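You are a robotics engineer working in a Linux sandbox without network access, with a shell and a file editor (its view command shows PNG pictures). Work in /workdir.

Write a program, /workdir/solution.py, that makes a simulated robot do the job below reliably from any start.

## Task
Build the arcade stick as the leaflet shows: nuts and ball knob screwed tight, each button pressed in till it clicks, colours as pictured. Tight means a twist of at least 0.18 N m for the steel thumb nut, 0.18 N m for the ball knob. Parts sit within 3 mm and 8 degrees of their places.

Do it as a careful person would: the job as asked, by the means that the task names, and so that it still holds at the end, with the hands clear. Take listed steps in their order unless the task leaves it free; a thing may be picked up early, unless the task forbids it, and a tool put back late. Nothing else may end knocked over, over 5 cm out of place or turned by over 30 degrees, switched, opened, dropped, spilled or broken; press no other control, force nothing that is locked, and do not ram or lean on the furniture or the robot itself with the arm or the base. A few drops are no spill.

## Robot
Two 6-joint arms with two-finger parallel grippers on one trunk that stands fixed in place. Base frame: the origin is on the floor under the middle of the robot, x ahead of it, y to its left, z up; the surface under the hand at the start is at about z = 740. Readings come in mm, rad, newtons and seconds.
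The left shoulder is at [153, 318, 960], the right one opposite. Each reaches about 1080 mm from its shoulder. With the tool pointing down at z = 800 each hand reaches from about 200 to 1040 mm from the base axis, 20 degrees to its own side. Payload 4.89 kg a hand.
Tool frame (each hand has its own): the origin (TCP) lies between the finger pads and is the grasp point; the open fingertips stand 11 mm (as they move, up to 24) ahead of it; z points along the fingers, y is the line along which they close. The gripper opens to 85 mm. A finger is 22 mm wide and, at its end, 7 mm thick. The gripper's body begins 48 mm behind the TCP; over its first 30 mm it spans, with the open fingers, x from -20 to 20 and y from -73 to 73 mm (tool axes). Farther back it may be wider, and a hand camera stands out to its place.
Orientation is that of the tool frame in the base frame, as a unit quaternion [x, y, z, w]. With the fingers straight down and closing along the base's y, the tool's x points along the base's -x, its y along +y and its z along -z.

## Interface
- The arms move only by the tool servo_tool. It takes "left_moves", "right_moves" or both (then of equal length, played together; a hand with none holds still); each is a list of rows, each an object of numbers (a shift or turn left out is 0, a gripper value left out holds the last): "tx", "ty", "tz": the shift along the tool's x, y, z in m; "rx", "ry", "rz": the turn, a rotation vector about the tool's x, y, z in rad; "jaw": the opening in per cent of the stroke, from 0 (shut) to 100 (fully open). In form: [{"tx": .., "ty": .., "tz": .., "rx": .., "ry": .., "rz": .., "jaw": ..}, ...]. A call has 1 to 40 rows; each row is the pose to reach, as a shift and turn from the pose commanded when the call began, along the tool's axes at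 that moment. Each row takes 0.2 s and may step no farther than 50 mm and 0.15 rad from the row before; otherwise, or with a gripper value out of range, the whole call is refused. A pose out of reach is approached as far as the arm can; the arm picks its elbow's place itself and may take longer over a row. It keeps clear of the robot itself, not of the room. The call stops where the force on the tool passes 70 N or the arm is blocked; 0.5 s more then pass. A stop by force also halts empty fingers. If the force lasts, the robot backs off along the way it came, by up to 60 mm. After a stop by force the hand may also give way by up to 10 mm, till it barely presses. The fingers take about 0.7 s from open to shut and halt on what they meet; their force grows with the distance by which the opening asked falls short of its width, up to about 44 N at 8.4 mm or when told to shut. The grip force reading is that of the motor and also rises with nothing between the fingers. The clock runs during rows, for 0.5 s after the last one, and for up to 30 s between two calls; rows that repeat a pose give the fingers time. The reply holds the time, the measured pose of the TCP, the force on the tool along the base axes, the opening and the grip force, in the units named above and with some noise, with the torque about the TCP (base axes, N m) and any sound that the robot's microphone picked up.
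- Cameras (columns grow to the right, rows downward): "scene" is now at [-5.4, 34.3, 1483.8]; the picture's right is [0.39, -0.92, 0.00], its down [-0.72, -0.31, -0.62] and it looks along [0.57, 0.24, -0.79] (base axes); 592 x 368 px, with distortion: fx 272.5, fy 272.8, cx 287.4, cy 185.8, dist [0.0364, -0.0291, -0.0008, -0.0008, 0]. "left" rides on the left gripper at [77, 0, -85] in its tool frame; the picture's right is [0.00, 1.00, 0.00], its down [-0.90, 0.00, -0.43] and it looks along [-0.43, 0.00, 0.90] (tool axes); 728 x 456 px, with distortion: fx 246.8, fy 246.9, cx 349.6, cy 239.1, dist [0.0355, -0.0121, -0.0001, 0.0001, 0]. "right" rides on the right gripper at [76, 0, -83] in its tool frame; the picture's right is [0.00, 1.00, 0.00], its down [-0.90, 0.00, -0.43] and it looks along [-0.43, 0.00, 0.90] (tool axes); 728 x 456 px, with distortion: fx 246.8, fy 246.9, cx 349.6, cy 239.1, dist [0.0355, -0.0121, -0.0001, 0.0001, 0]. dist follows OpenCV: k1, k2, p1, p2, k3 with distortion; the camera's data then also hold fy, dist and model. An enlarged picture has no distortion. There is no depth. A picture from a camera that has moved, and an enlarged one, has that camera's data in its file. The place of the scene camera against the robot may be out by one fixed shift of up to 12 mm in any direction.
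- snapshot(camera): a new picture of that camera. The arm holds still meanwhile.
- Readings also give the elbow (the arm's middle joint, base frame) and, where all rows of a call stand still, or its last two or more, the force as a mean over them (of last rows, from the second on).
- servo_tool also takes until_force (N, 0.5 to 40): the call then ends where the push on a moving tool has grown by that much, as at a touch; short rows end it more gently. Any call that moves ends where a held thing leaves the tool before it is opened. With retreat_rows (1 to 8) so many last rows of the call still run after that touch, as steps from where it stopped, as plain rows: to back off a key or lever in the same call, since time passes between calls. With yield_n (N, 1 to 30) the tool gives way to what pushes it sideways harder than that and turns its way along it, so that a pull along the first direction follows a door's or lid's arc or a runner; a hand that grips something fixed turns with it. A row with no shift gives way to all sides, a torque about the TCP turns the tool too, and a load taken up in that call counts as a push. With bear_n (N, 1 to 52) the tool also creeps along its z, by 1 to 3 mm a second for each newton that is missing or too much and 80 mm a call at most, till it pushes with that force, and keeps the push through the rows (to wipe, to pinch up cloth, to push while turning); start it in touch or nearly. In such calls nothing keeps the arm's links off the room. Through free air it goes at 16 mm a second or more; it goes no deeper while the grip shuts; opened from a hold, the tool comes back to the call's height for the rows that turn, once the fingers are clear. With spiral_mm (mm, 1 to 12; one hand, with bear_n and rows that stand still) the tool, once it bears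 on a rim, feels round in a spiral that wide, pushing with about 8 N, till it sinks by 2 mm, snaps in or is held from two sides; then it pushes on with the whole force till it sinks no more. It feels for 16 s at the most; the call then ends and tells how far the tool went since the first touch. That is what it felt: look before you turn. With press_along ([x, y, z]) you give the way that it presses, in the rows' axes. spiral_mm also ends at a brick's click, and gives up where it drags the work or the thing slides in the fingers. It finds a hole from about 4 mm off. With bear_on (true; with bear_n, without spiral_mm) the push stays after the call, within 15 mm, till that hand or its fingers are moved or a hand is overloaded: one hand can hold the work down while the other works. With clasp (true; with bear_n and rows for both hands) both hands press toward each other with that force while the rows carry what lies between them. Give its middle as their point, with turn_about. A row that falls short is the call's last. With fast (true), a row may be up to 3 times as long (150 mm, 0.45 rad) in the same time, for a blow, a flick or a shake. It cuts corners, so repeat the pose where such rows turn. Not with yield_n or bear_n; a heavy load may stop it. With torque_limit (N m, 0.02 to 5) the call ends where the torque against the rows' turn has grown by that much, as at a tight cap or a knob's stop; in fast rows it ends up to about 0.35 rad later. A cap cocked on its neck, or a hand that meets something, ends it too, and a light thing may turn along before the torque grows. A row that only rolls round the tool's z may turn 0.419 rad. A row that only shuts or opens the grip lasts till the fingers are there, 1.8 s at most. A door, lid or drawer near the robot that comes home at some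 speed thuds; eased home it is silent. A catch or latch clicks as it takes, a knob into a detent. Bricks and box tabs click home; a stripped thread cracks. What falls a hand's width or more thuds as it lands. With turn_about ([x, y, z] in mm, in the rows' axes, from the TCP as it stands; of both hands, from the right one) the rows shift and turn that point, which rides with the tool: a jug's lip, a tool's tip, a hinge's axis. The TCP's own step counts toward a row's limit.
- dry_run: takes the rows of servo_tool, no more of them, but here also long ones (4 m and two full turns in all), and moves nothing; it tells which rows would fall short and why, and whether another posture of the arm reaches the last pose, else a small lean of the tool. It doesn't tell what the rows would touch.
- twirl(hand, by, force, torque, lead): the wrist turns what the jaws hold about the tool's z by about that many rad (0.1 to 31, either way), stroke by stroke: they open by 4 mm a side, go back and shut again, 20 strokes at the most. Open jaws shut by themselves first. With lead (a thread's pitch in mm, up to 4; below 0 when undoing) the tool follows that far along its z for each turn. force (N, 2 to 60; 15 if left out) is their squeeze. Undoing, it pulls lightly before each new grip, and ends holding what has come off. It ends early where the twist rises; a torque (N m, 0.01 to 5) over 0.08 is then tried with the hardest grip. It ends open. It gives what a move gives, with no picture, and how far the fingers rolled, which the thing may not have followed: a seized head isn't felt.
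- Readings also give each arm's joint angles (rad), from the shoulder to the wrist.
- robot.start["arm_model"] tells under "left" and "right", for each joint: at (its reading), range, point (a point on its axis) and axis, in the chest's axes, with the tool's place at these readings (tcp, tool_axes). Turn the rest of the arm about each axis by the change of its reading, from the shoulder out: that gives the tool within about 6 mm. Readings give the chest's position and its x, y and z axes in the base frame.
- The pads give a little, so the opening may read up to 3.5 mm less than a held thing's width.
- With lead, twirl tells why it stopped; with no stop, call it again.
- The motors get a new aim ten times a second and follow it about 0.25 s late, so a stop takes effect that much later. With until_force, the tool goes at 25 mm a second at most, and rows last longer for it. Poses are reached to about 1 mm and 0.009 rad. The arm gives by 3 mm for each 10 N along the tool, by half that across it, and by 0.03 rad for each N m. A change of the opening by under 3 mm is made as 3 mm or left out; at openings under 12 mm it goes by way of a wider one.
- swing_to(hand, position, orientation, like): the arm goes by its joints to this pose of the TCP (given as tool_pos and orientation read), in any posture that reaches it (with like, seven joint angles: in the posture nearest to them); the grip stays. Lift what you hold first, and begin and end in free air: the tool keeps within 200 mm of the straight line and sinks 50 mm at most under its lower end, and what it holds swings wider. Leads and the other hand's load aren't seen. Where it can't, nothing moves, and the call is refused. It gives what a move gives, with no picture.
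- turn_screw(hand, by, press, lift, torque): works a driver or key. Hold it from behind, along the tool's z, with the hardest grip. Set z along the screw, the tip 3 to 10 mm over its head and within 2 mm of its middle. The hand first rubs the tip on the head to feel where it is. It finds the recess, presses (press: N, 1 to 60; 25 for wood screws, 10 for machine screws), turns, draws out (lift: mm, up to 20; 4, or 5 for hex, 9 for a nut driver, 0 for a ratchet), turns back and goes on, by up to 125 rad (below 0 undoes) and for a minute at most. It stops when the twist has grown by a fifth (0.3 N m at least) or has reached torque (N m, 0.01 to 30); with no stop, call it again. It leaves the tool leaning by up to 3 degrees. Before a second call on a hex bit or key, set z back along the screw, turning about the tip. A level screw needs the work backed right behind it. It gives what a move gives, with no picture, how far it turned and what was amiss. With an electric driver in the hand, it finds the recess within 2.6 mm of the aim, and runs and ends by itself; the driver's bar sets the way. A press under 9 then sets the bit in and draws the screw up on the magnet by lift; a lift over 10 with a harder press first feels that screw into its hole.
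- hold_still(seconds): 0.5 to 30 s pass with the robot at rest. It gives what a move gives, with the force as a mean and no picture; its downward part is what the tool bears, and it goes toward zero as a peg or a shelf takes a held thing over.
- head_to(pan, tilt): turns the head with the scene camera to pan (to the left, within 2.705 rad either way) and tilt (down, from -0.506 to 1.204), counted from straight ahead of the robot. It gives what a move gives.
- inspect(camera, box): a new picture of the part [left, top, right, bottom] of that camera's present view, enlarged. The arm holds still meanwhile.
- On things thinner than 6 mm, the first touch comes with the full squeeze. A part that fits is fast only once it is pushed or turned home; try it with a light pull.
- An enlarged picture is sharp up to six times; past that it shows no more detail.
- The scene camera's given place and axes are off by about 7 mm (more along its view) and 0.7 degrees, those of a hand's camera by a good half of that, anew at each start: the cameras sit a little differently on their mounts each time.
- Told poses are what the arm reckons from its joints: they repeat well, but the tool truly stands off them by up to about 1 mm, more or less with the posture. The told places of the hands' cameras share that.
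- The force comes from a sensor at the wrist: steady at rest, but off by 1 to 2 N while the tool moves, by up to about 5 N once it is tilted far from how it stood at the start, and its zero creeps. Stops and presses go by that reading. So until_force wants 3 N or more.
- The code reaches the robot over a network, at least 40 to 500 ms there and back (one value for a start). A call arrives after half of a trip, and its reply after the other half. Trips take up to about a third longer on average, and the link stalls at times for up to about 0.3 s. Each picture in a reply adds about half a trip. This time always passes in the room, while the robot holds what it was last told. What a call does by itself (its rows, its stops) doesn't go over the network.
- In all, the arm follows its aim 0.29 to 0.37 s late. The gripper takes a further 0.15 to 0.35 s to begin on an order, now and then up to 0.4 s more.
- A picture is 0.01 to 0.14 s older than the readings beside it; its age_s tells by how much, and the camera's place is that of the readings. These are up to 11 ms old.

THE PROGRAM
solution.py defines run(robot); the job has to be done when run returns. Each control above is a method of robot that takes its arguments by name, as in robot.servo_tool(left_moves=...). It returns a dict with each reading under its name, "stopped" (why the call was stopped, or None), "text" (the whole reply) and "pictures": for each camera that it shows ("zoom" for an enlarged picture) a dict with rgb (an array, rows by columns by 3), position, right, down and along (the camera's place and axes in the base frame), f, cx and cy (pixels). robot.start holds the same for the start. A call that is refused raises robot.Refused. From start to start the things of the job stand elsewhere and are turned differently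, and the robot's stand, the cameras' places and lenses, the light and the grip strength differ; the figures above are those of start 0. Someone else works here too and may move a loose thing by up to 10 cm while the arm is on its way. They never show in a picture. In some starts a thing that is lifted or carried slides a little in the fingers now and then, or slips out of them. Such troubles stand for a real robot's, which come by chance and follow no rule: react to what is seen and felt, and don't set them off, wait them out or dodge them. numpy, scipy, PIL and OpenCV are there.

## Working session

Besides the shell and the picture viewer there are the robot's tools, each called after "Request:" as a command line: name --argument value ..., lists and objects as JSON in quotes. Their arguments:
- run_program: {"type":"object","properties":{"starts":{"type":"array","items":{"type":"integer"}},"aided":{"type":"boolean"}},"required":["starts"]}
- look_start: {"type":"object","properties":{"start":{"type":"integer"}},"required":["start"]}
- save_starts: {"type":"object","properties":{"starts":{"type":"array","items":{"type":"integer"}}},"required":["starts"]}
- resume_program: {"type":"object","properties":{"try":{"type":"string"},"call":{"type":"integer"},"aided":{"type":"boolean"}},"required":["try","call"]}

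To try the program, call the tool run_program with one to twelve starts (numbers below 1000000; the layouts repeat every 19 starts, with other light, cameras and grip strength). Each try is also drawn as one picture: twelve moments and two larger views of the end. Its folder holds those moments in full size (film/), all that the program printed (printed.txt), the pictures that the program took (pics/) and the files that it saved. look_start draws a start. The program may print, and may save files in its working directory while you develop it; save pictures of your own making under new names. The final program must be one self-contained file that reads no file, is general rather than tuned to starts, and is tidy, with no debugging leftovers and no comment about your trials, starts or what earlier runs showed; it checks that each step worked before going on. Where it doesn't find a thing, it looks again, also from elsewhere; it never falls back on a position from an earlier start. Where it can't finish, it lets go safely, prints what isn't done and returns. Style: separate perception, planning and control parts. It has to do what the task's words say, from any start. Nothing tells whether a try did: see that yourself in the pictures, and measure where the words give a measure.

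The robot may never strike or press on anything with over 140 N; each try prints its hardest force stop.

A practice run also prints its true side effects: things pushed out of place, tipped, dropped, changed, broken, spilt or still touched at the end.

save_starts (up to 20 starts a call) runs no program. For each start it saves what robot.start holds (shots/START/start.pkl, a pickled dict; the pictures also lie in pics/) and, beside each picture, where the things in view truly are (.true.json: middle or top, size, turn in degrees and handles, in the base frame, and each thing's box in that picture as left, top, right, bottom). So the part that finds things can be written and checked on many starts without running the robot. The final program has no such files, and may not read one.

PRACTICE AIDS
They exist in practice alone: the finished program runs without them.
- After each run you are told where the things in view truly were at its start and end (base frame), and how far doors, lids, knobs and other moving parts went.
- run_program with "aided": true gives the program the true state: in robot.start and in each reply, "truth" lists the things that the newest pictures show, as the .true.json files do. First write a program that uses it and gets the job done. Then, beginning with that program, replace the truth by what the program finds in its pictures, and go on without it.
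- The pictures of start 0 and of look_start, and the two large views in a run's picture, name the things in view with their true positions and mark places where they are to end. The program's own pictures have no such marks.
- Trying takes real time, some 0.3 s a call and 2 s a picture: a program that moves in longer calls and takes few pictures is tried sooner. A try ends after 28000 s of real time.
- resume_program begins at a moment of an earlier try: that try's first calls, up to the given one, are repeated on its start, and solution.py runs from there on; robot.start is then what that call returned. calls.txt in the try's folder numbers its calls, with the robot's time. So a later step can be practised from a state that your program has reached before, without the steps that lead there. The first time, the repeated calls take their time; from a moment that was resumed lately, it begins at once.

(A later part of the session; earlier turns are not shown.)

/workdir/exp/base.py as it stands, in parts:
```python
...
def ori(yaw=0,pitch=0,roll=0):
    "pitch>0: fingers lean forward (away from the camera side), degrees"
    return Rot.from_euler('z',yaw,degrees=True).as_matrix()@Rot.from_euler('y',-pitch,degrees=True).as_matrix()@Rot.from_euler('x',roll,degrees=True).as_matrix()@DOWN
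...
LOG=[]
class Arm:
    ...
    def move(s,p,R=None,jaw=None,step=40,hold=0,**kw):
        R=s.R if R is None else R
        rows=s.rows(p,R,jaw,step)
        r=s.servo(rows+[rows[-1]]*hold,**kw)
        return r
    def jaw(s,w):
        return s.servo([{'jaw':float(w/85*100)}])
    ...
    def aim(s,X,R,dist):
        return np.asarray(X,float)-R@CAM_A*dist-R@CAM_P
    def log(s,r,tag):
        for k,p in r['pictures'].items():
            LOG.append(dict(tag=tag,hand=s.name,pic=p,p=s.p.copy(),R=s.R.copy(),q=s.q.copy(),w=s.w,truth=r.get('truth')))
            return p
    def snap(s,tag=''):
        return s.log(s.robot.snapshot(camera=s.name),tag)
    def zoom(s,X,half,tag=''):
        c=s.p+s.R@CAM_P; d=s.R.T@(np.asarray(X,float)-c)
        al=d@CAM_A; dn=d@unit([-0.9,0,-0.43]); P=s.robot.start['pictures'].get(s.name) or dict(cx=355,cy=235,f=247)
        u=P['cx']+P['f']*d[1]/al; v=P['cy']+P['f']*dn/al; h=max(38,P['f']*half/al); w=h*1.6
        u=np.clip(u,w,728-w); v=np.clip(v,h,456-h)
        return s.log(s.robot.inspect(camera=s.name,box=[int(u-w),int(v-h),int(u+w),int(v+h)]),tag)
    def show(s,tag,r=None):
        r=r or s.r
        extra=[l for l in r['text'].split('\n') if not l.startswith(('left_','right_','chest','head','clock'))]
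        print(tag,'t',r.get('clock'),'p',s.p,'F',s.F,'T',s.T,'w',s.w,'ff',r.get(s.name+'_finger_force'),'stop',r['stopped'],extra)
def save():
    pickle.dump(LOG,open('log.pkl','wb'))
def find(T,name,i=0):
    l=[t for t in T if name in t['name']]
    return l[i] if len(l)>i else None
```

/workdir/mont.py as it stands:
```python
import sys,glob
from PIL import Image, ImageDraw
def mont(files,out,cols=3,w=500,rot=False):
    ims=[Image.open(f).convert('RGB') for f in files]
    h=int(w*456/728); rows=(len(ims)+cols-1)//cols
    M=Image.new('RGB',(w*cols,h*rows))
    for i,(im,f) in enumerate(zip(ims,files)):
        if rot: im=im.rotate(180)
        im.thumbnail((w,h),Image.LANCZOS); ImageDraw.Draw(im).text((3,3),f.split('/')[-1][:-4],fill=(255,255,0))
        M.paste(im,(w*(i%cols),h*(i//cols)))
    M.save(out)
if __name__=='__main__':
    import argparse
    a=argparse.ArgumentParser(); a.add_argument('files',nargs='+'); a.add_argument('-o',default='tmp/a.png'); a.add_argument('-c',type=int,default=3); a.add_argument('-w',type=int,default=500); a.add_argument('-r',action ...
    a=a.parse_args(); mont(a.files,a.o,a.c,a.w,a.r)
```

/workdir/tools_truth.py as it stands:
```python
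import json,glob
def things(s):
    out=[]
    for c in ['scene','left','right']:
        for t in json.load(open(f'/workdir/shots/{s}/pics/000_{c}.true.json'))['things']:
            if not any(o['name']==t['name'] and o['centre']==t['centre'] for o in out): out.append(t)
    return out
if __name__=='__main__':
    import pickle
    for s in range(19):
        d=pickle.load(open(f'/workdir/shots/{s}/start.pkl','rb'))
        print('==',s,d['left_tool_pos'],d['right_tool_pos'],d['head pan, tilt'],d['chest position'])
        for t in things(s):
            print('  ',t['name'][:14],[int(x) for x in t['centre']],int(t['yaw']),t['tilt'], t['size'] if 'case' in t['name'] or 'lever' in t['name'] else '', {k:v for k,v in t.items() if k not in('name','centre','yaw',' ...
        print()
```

Request:
run_program --starts '[7,8,2,15]' --aided true

```text
start 7: the program ran to its end; ended at 43 s after 37 calls; force stops 0; side effects: none; picture: runs/005_start7/film.png
truly, at the start (base frame, mm): arcade stick case middle [611.0, 394.0, 785.0], turned -90.0 degrees; lever unit middle [765.0, 684.0, 788.0], turned 167.0 degrees; shaft sleeve middle [638.0, 727.0, 767.0], turned 96.0 degrees; dust washer middle [621.0, 669.0, 765.0], turned -90.0 degrees; steel thumb nut middle [738.0, 476.0, 759.0], turned -65.0 degrees; steel thumb nut middle [470.0, 539.0, 747.0], turned -51.0 degrees; ball knob middle [469.0, 722.0, 756.0], turned -157.0 degrees; blue arcade button middle [789.0, 101.0, 766.0], turned -111.0 degrees; red arcade button middle [431.0, 69.0, 754.0], turned 4.0 degrees; yellow arcade button middle [700.0, 30.0, 766.0], turned -70.0 degrees; green arcade button middle [674.0, 191.0, 766.0], turned -33.0 degrees; green arcade button middle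 [595.0, 57.0, 766.0], turned -116.0 degrees; yellow arcade button middle [515.0, 205.0, 766.0], turned 142.0 degrees; red arcade button middle [456.0, 132.0, 754.0], turned -24.0 degrees; blue arcade button middle [496.0, -40.0, 756.0], turned 0.0 degrees; small white button middle [769.0, 3.0, 766.0], turned -21.0 degrees
truly, at the end (base frame, mm): arcade stick case middle [611.0, 394.0, 785.0], turned -90.0 degrees; lever unit middle [765.0, 684.0, 788.0], turned 167.0 degrees; shaft sleeve middle [638.0, 727.0, 767.0], turned 96.0 degrees; dust washer middle [621.0, 669.0, 765.0], turned -90.0 degrees; steel thumb nut middle [738.0, 476.0, 759.0], turned -65.0 degrees; steel thumb nut middle [470.0, 539.0, 747.0], turned -51.0 degrees; ball knob middle [469.0, 722.0, 756.0], turned -157.0 degrees; blue arcade button middle [789.0, 101.0, 766.0], turned -111.0 degrees; red arcade button middle [431.0, 69.0, 754.0], turned 4.0 degrees; yellow arcade button middle [700.0, 30.0, 766.0], turned -70.0 degrees; green arcade button middle [674.0, 191.0, 766.0], turned -33.0 degrees; green arcade button middle [595.0, 57.0, 766.0], turned -116.0 degrees; yellow arcade button middle [515.0, 205.0, 766.0], turned 142.0 degrees; red arcade button middle [456.0, 132.0, 754.0], turned -24.0 degrees; blue arcade button middle [496.0, -40.0, 756.0], turned 0.0 degrees; small white button middle [769.0, 3.0, 766.0], turned -21.0 degrees

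start 8: the program ran to its end; ended at 44 s after 37 calls; force stops 0; side effects: none; picture: runs/005_start8/film.png
truly, at the start (base frame, mm): arcade stick case middle [761.0, 344.0, 785.0], turned -90.0 degrees; lever unit middle [930.0, 604.0, 788.0], turned -95.0 degrees; shaft sleeve middle [889.0, 761.0, 755.0], turned 75.0 degrees; dust washer middle [771.0, 619.0, 765.0], turned -90.0 degrees; steel thumb nut middle [873.0, 728.0, 759.0], turned -117.0 degrees; steel thumb nut middle [898.0, 419.0, 759.0], turned 125.0 degrees; ball knob middle [777.0, 806.0, 756.0], turned -74.0 degrees; blue arcade button middle [617.0, 91.0, 754.0], turned -119.0 degrees; red arcade button middle [910.0, 45.0, 766.0], turned 151.0 degrees; yellow arcade button middle [671.0, 122.0, 766.0], turned -176.0 degrees; green arcade button middle [867.0, -37.0, 766.0], turned -80.0 degrees; green arcade button middle [612.0, 331.0, 756.0], turned -88.0 degrees; yellow arcade button middle [748.0, -79.0, 754.0], turned -61.0 degrees; red arcade button middle [698.0, 170.0, 766.0], turned -91.0 degrees; blue arcade button middle [616.0, 261.0, 759.0], turned -112.0 degrees; small white button middle [781.0, 179.0, 766.0], turned 175.0 degrees
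truly, at the end (base frame, mm): arcade stick case middle [761.0, 344.0, 785.0], turned -90.0 degrees; lever unit middle [930.0, 604.0, 788.0], turned -95.0 degrees; dust washer middle [771.0, 619.0, 765.0], turned -90.0 degrees; steel thumb nut middle [898.0, 419.0, 759.0], turned 125.0 degrees; ball knob middle [777.0, 806.0, 756.0], turned -74.0 degrees; blue arcade button middle [617.0, 91.0, 754.0], turned -119.0 degrees; red arcade button middle [910.0, 45.0, 766.0], turned 151.0 degrees; yellow arcade button middle [671.0, 122.0, 766.0], turned -176.0 degrees; green arcade button middle [867.0, -37.0, 766.0], turned -80.0 degrees; green arcade button middle [612.0, 331.0, 756.0], turned -88.0 degrees; yellow arcade button middle [748.0, -79.0, 754.0], turned -61.0 degrees; red arcade button middle [698.0, 170.0, 766.0], turned -91.0 degrees; blue arcade button middle [616.0, 261.0, 759.0], turned -112.0 degrees; small white button middle [781.0, 179.0, 766.0], turned 175.0 degrees; small white button middle [680.0, -70.0, 754.0], turned -77.0 degrees; small white button middle [605.0, -33.0, 753.0], turned 92.0 degrees

start 2: the program ran to its end; ended at 36 s after 25 calls; force stops 0; side effects: none; picture: runs/005_start2/film.png
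truly, at the start (base frame, mm): arcade stick case middle [611.0, 394.0, 785.0], turned -90.0 degrees; lever unit middle [753.0, 716.0, 788.0], turned 4.0 degrees; shaft sleeve middle [633.0, 804.0, 755.0], turned 82.0 degrees; dust washer middle [621.0, 669.0, 765.0], turned -90.0 degrees; steel thumb nut middle [480.0, 533.0, 752.0], turned -57.0 degrees; steel thumb nut middle [583.0, 773.0, 759.0], turned -99.0 degrees; ball knob middle [498.0, 729.0, 768.0], turned 37.0 degrees; blue arcade button middle [594.0, 69.0, 766.0], turned 165.0 degrees; red arcade button middle [451.0, 319.0, 754.0], turned -10.0 degrees; yellow arcade button middle [740.0, -40.0, 754.0], turned 6.0 degrees; green arcade button middle [519.0, 104.0, 766.0], turned -119.0 degrees; green arcade button middle [731.0, 516.0, 766.0], turned -159.0 degrees; yellow arcade button middle [468.0, 121.0, 754.0], turned -17.0 degrees; red arcade button middle [528.0, 213.0, 766.0], turned -88.0 degrees; blue arcade button middle [474.0, -17.0, 754.0], turned 129.0 degrees; small white button middle [586.0, 180.0, 766.0], turned -95.0 degrees
truly, at the end (base frame, mm): arcade stick case middle [611.0, 394.0, 785.0], turned -90.0 degrees; lever unit middle [753.0, 716.0, 788.0], turned 4.0 degrees; shaft sleeve middle [633.0, 804.0, 755.0], turned 82.0 degrees; dust washer middle [621.0, 669.0, 765.0], turned -90.0 degrees; steel thumb nut middle [480.0, 533.0, 752.0], turned -57.0 degrees; steel thumb nut middle [583.0, 773.0, 759.0], turned -99.0 degrees; ball knob middle [498.0, 729.0, 768.0], turned 37.0 degrees; blue arcade button middle [594.0, 69.0, 766.0], turned 165.0 degrees; red arcade button middle [451.0, 319.0, 754.0], turned -10.0 degrees; yellow arcade button middle [740.0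, -40.0, 754.0], turned 6.0 degrees; green arcade button middle [519.0, 104.0, 766.0], turned -119.0 degrees; green arcade button middle [731.0, 516.0, 766.0], turned -159.0 degrees; yellow arcade button middle [468.0, 121.0, 754.0], turned -17.0 degrees; red arcade button middle [528.0, 213.0, 766.0], turned -88.0 degrees; blue arcade button middle [474.0, -17.0, 754.0], turned 129.0 degrees; small white button middle [586.0, 180.0, 766.0], turned -95.0 degrees

start 15: the program ran to its end; ended at 41 s after 37 calls; force stops 0; side effects: none; picture: runs/005_start15/film.png
truly, at the start (base frame, mm): arcade stick case middle [542.0, 405.0, 779.0], turned 176.0 degrees; lever unit middle [563.0, 590.0, 782.0], turned -126.0 degrees; shaft sleeve middle [843.0, 689.0, 767.0], turned 93.0 degrees; dust washer middle [721.0, 569.0, 765.0], turned -90.0 degrees; steel thumb nut middle [842.0, 350.0, 759.0], turned -97.0 degrees; steel thumb nut middle [719.0, 394.0, 759.0], turned -63.0 degrees; ball knob middle [721.0, 711.0, 756.0], turned 169.0 degrees; blue arcade button middle [687.0, 186.0, 766.0], turned 20.0 degrees; red arcade button middle [692.0, 80.0, 766.0], turned -88.0 degrees; yellow arcade button middle [874.0, -136.0, 754.0], turned -86.0 degrees; green arcade button middle [649.0, -155.0, 754.0], turned -35.0 degrees; green arcade button middle [827.0, 120.0, 766.0], turned -35.0 degrees; yellow arcade button middle [576.0, -45.0, 754.0], turned -14.0 degrees; red arcade button middle [555.0, 64.0, 754.0], turned 164.0 degrees; blue arcade button middle [566.0, 128.0, 759.0], turned -141.0 degrees; small white button middle [541.0, 220.0, 754.0], turned -151.0 degrees
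truly, at the end (base frame, mm): arcade stick case middle [542.0, 405.0, 779.0], turned 176.0 degrees; lever unit middle [563.0, 590.0, 782.0], turned -126.0 degrees; shaft sleeve middle [843.0, 689.0, 767.0], turned 93.0 degrees; dust washer middle [721.0, 569.0, 765.0], turned -90.0 degrees; steel thumb nut middle [842.0, 350.0, 759.0], turned -97.0 degrees; steel thumb nut middle [719.0, 394.0, 759.0], turned -63.0 degrees; ball knob middle [721.0, 711.0, 756.0], turned 169.0 degrees; blue arcade button middle [687.0, 186.0, 766.0], turned 20.0 degrees; red arcade button middle [692.0, 80.0, 766.0], turned -88.0 degrees; yellow arcade button middle [874.0, -136.0, 754.0], turned -86.0 degrees; green arcade button middle [649.0, -155.0, 754.0], turned -35.0 degrees; green arcade button middle [827.0, 120.0, 766.0], turned -35.0 degrees; yellow arcade button middle [576.0, -45.0, 754.0], turned -14.0 degrees; red arcade button middle [555.0, 64.0, 754.0], turned 164.0 degrees; blue arcade button middle [566.0, 128.0, 759.0], turned -141.0 degrees; small white button middle [541.0, 220.0, 754.0], turned -151.0 degrees
```

```bash
cd /workdir; ls runs; python3 mont.py runs/005_start7/pics/*zoom.png runs/005_start2/pics/*zoom.png -r -o tmp/a.png;  python3 mont.py runs/005_start8/pics/*zoom.png runs/005_start15/pics/*zoom.png -r -o tmp/b.png
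```

```text
002_start0
003_start2
003_start8
004_start0
005_start15
005_start2
005_start7
005_start8
```

View /workdir/tmp/a.png

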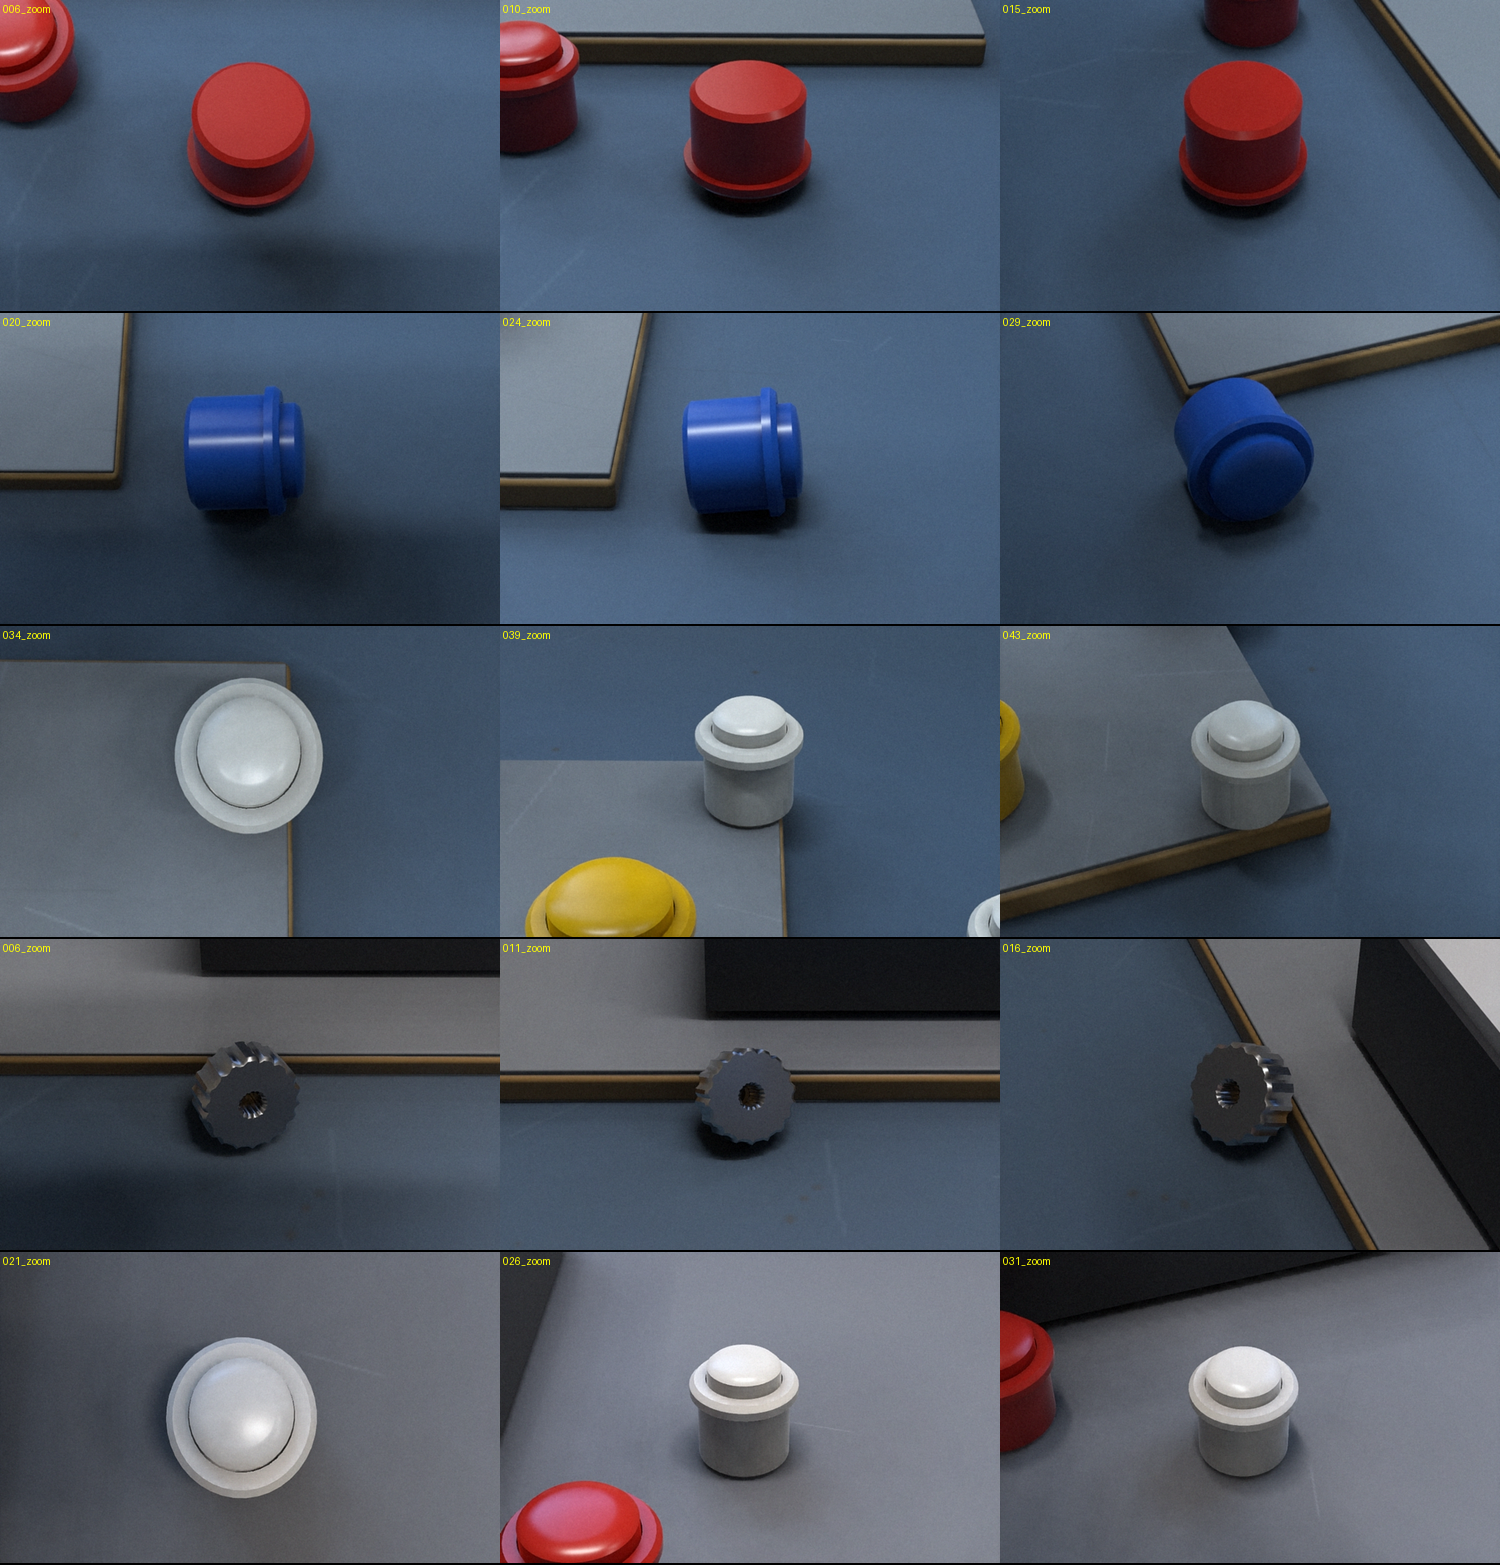

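View /workdir/tmp/b.png

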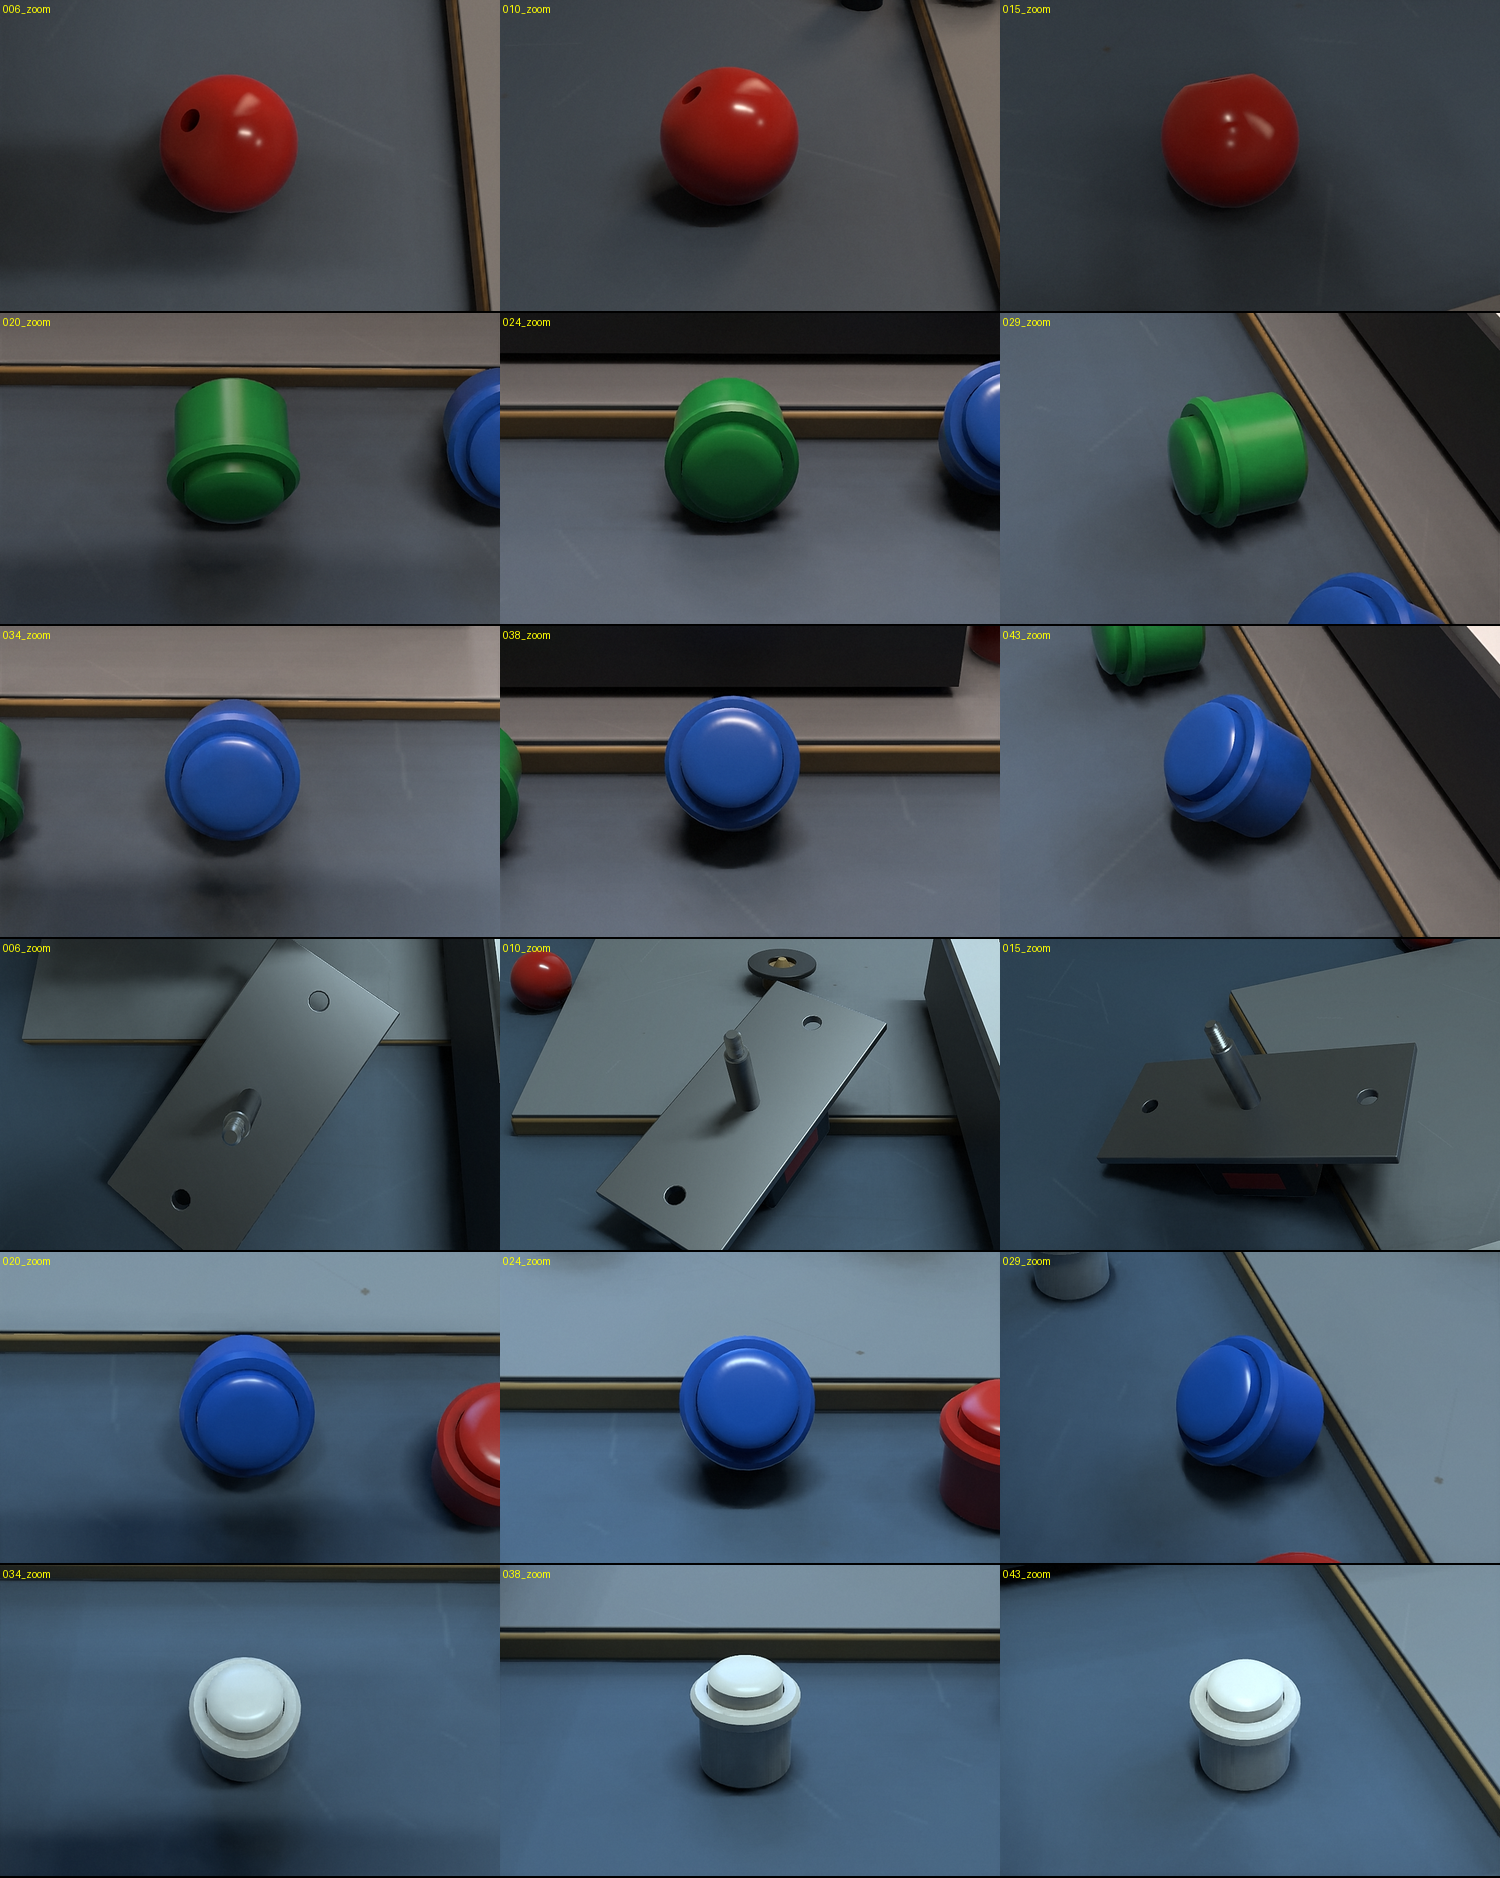

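```bash
cd /workdir; cat > exp/e3.py <<'E'
def run(robot):
    T=robot.start['truth']
    L=Arm(robot,'left'); Rr=Arm(robot,'right')
    X=np.array([560,300,1000.])
    L.move(X,ori(0))
    R=ori(90,64.5)
    Rr.move([500,-150,1100]); Rr.move(Rr.aim(X+[0,0,60],R,420),R); Rr.show('r')
    def pic(tag,half,dz=60):
        Rr.zoom(X+[0,0,dz],half,tag); LOG[-1]['other']=(L.p.copy(),L.R.copy(),L.w,L.q.copy())
    pic('side',300,120); pic('side',110); pic('side',50,15)
    L.move(X,ori(-90))
    for w in (85,45,20,0):
        L.jaw(w); L.jaw(w); L.show('jaw'); pic('front',75,35)
    L.jaw(85)
    pic('front',200,100)
    L.move(X,ori(90)); pic('back',110)
    L.move(X,ori(0))
    Rr.move([450,-350,1100],ori(0))
    # case views
    C=np.array(find(T,'case')['centre'])+[0,0,16]
    for yaw,pitch,d,off in ((0,-25,300,[-20,0,0]),(90,-25,300,[0,-20,0]),(-90,-25,300,[0,20,0]),(160,-25,300,[20,0,0]),(0,15,330,[0,0,0]),(70,10,330,[0,0,0]),(-70,10,330,[0,0,0]),(0,-45,330,[0,0,0])):
        R=ori(yaw,pitch); L.move(L.aim(C-R[:,0]*40,R,d),R,hold=1); L.show('c')
        L.zoom(C,135,'case')
    for off in ([0,95,0],[0,-40,0],[0,-100,0]):
        for yaw,pitch in ((0,-15),(0,20)):
            R=ori(yaw,pitch); L.move(L.aim(C+off-R[:,0]*25,R,200),R,hold=1); L.zoom(C+off,70,'casepart')
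    for p,yaw,pitch in (([500,600,1100],0,0),([500,600,1100],70,25),([600,400,1100],0,35),([500,100,1100],0,0)):
        L.move(p,ori(yaw,pitch)); L.snap('room')
    save()
E
cat exp/base.py exp/e3.py > solution.py
```

```text
(no output)
```

Request:
run_program --starts '[2]' --aided true

```text
start 2: the program ran to its end; ended at 101 s after 61 calls; force stops 0; side effects: none; picture: runs/006_start2/film.png
truly, at the start (base frame, mm): arcade stick case middle [611.0, 394.0, 785.0], turned -90.0 degrees; lever unit middle [753.0, 716.0, 788.0], turned 4.0 degrees; shaft sleeve middle [633.0, 804.0, 755.0], turned 82.0 degrees; dust washer middle [621.0, 669.0, 765.0], turned -90.0 degrees; steel thumb nut middle [480.0, 533.0, 752.0], turned -57.0 degrees; steel thumb nut middle [583.0, 773.0, 759.0], turned -99.0 degrees; ball knob middle [498.0, 729.0, 768.0], turned 37.0 degrees; blue arcade button middle [594.0, 69.0, 766.0], turned 165.0 degrees; red arcade button middle [451.0, 319.0, 754.0], turned -10.0 degrees; yellow arcade button middle [740.0, -40.0, 754.0], turned 6.0 degrees; green arcade button middle [519.0, 104.0, 766.0], turned -119.0 degrees; green arcade button middle [731.0, 516.0, 766.0], turned -159.0 degrees; yellow arcade button middle [468.0, 121.0, 754.0], turned -17.0 degrees; red arcade button middle [528.0, 213.0, 766.0], turned -88.0 degrees; blue arcade button middle [474.0, -17.0, 754.0], turned 129.0 degrees; small white button middle [586.0, 180.0, 766.0], turned -95.0 degrees
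truly, at the end (base frame, mm): arcade stick case middle [611.0, 394.0, 785.0], turned -90.0 degrees; lever unit middle [753.0, 716.0, 788.0], turned 4.0 degrees; shaft sleeve middle [633.0, 804.0, 755.0], turned 82.0 degrees; dust washer middle [621.0, 669.0, 765.0], turned -90.0 degrees; steel thumb nut middle [480.0, 533.0, 752.0], turned -57.0 degrees; steel thumb nut middle [583.0, 773.0, 759.0], turned -99.0 degrees; ball knob middle [498.0, 729.0, 768.0], turned 37.0 degrees; blue arcade button middle [594.0, 69.0, 766.0], turned 165.0 degrees; red arcade button middle [451.0, 319.0, 754.0], turned -10.0 degrees; yellow arcade button middle [740.0, -40.0, 754.0], turned 6.0 degrees; green arcade button middle [519.0, 104.0, 766.0], turned -119.0 degrees; green arcade button middle [731.0, 516.0, 766.0], turned -159.0 degrees; yellow arcade button middle [468.0, 121.0, 754.0], turned -17.0 degrees; red arcade button middle [528.0, 213.0, 766.0], turned -88.0 degrees; blue arcade button middle [474.0, -17.0, 754.0], turned 129.0 degrees; small white button middle [586.0, 180.0, 766.0], turned -95.0 degrees
r t 8.3 p [ 560.6  -11.3 1092.2] F [-1.2 -3.1  0.8] T [ 0.1  -0.14 -0.16] w 85.2 ff 0.1 stop None ["right joints allow a turn about the tool's z of: [4.363, -1.745]"]
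jaw t 15.3 p [ 560.   299.8 1000. ] F [-0.1  0.  -0.1] T [-0.02 -0.01 -0.01] w 85.2 ff 0.1 stop None ["left joints allow a turn about the tool's z of: [1.396, -4.538]"]
jaw t 18.7 p [ 560.   299.8 1000. ] F [-0.1 -0.1  0. ] T [-0.01 -0.01 -0.01] w 45.2 ff 0.1 stop None ["left joints allow a turn about the tool's z of: [1.396, -4.538]"]
jaw t 21.8 p [ 560.   299.8 1000. ] F [-0.1  0.   0. ] T [-0.02 -0.01 -0.01] w 20.4 ff 0.1 stop None ["left joints allow a turn about the tool's z of: [1.396, -4.538]"]
jaw t 24.9 p [ 560.   299.8 1000. ] F [-0.2  0.  -0.2] T [-0.02 -0.02 -0.01] w 0.0 ff 33.9 stop None ["left joints allow a turn about the tool's z of: [1.396, -4.538]"]
c t 43.3 p [678.3 393.2 976. ] F [-0.8  0.7 -0.4] T [-0.12 -0.04  0.04] w 84.8 ff 0.1 stop None ["left joints allow a turn about the tool's z of: [2.793, -3.142]"]
c t 47.3 p [610.8 460.9 975.2] F [0.  0.2 0.7] T [-0.01  0.01  0.  ] w 84.8 ff 0.0 stop None ["left joints allow a turn about the tool's z of: [4.014, -1.92]"]
c t 51.3 p [611.6 389.4 975.5] F [-0.3 -0.1  0.4] T [-0.02 -0.01  0.03] w 84.8 ff 0.1 stop None ['left hand out of reach, approached as far as the arm can: row 13 (row 13: joint 6 at its end (1 is at the shoulder); short by 4.0 mm and 0.087 rad)', "left joints allow a turn about the tool's z of: [6.109, 0.0]"]
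c t 53.7 p [547.9 417.1 975.5] F [ 0.2 -0.6  0.7] T [0.05 0.06 0.05] w 84.8 ff 0.0 stop None ["left joints allow a turn about the tool's z of: [5.411, -0.524]"]
c t 59.5 p [ 530.6  393.8 1001.2] F [ 0.4 -0.1  0.3] T [-0.01  0.06  0.01] w 84.8 ff 0.1 stop None ["left joints allow a turn about the tool's z of: [2.793, -3.316]"]
c t 62.9 p [ 589.   335.1 1007. ] F [-0.2  0.3 -0.2] T [-0.04 -0.03  0.02] w 84.8 ff 0.1 stop None ["left joints allow a turn about the tool's z of: [4.189, -1.745]"]
c t 68.1 p [ 589.9  452.7 1006.6] F [-0.2 -0.3  0.4] T [ 0.01 -0.04  0.  ] w 84.8 ff 0.1 stop None ["left joints allow a turn about the tool's z of: [1.396, -4.538]"]
c t 71.9 p [743.5 394.7 970.2] F [-0.9  1.5 -0.4] T [-0.15  0.02  0.13] w 84.8 ff 0.1 stop None ["left joints allow a turn about the tool's z of: [2.967, -3.142]"]
```

```bash
cd /workdir; cat > tmp/g.py <<'E'
import pickle,numpy as np,cv2
L=pickle.load(open('runs/006_start2/log.pkl','rb'))
outs=[]
for i,e in enumerate(L[:9]):
    p=e['pic']; P,R,w,q=e['other']
    side=e['tag']=='side'
    ext={0:400,1:130,2:50,7:250,8:130}.get(i,80)
    n=500
    a=np.linspace(-ext,ext,n); zz=np.linspace(30-2*ext,30,n)
    A,Z=np.meshgrid(a,zz)
    X=P+A[...,None]*R[:,0 if side else 1]+Z[...,None]*R[:,2]
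    d=X-p['position']; z=d@p['along']
    u=p['cx']+p['f']*(d@p['right'])/z; v=p['cy']+p['f']*(d@p['down'])/z
    im=cv2.remap(p['rgb'],u.astype('f4'),v.astype('f4'),cv2.INTER_LINEAR)
    im=(255*(im/255.)**0.55).astype('u1')
    st=10 if ext<=80 else (20 if ext<200 else 50)
    for g in range(-400,401,st):
        x=int((g+ext)/(2*ext)*(n-1)); y=int((g-30+2*ext)/(2*ext)*(n-1))
        if 0<=x<n: im[::4,x]=(255,255,0); cv2.putText(im,str(g),(x-8,n-3),0,0.3,(255,0,0))
        if 0<=y<n: im[y,::4]=(255,255,0); cv2.putText(im,str(g),(0,y),0,0.35,(255,0,0))
    cv2.putText(im,f"{e['tag']} {w}",(200,15),0,0.5,(255,0,0))
    outs.append(im)
M=np.vstack([np.hstack(outs[i:i+3]) for i in (0,3,6)])
cv2.imwrite('tmp/a.png',M[...,::-1])
E
python3 tmp/g.py; ls runs/006_start2/pics | grep png | tr '\n' ' '
```

```text
000_left.png 000_right.png 000_scene.png 005_zoom.png 006_zoom.png 007_zoom.png 012_zoom.png 015_zoom.png 019_zoom.png 022_zoom.png 025_zoom.png 028_zoom.png 033_zoom.png 036_zoom.png 038_zoom.png 041_zoom.png 044_zoom.png 046_zoom.png 049_zoom.png 051_zoom.png 054_zoom.png 056_zoom.png 059_zoom.png 061_zoom.png 064_zoom.png 066_zoom.png 069_left.png 071_left.png 074_left.png 076_left.png 
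```

View /workdir/tmp/a.png

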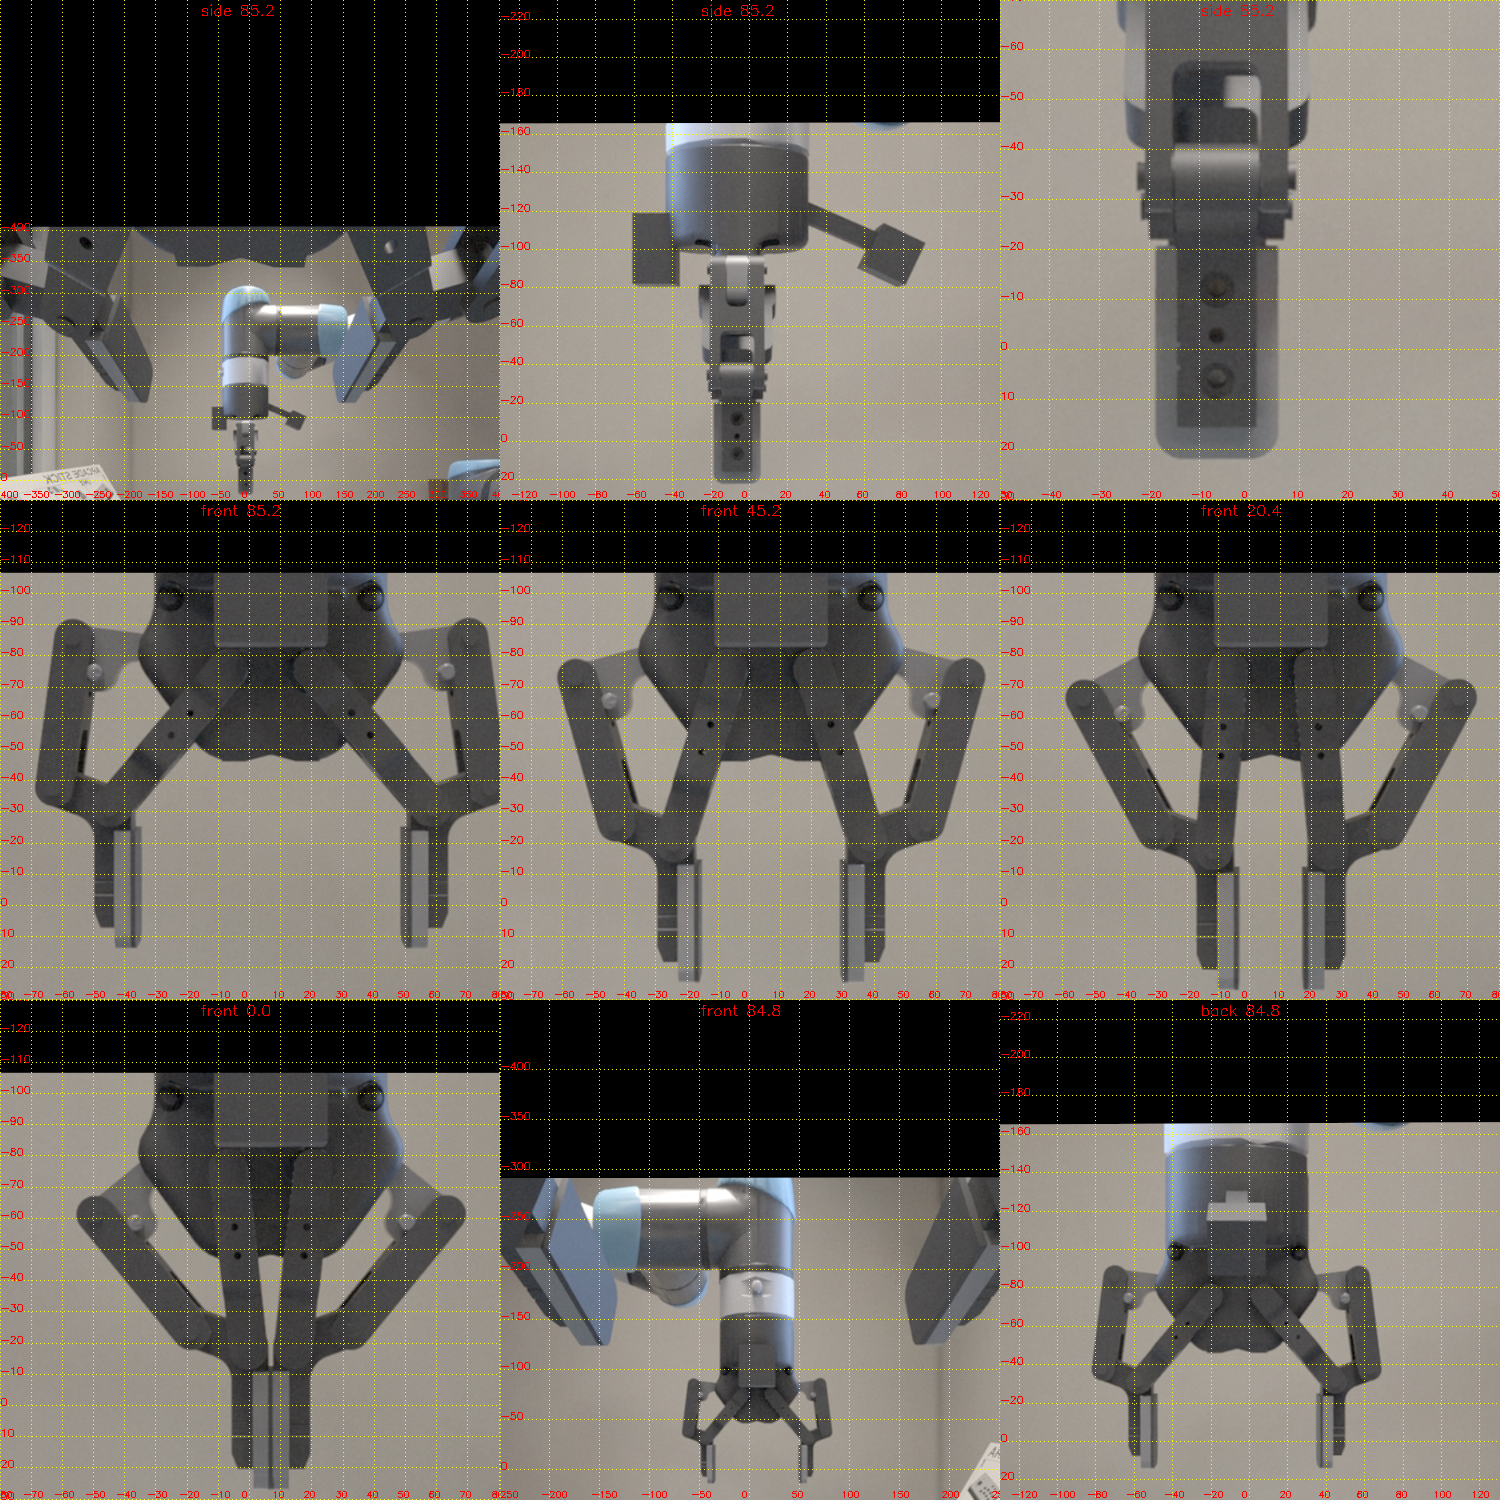

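```bash
cd /workdir
F=(runs/006_start2/pics/*zoom.png); python3 mont.py ${F[9]} ${F[13]} ${F[@]:17:6} runs/006_start2/pics/0[67]*left.png -r -o tmp/a.png
```

```text
(no output)
```

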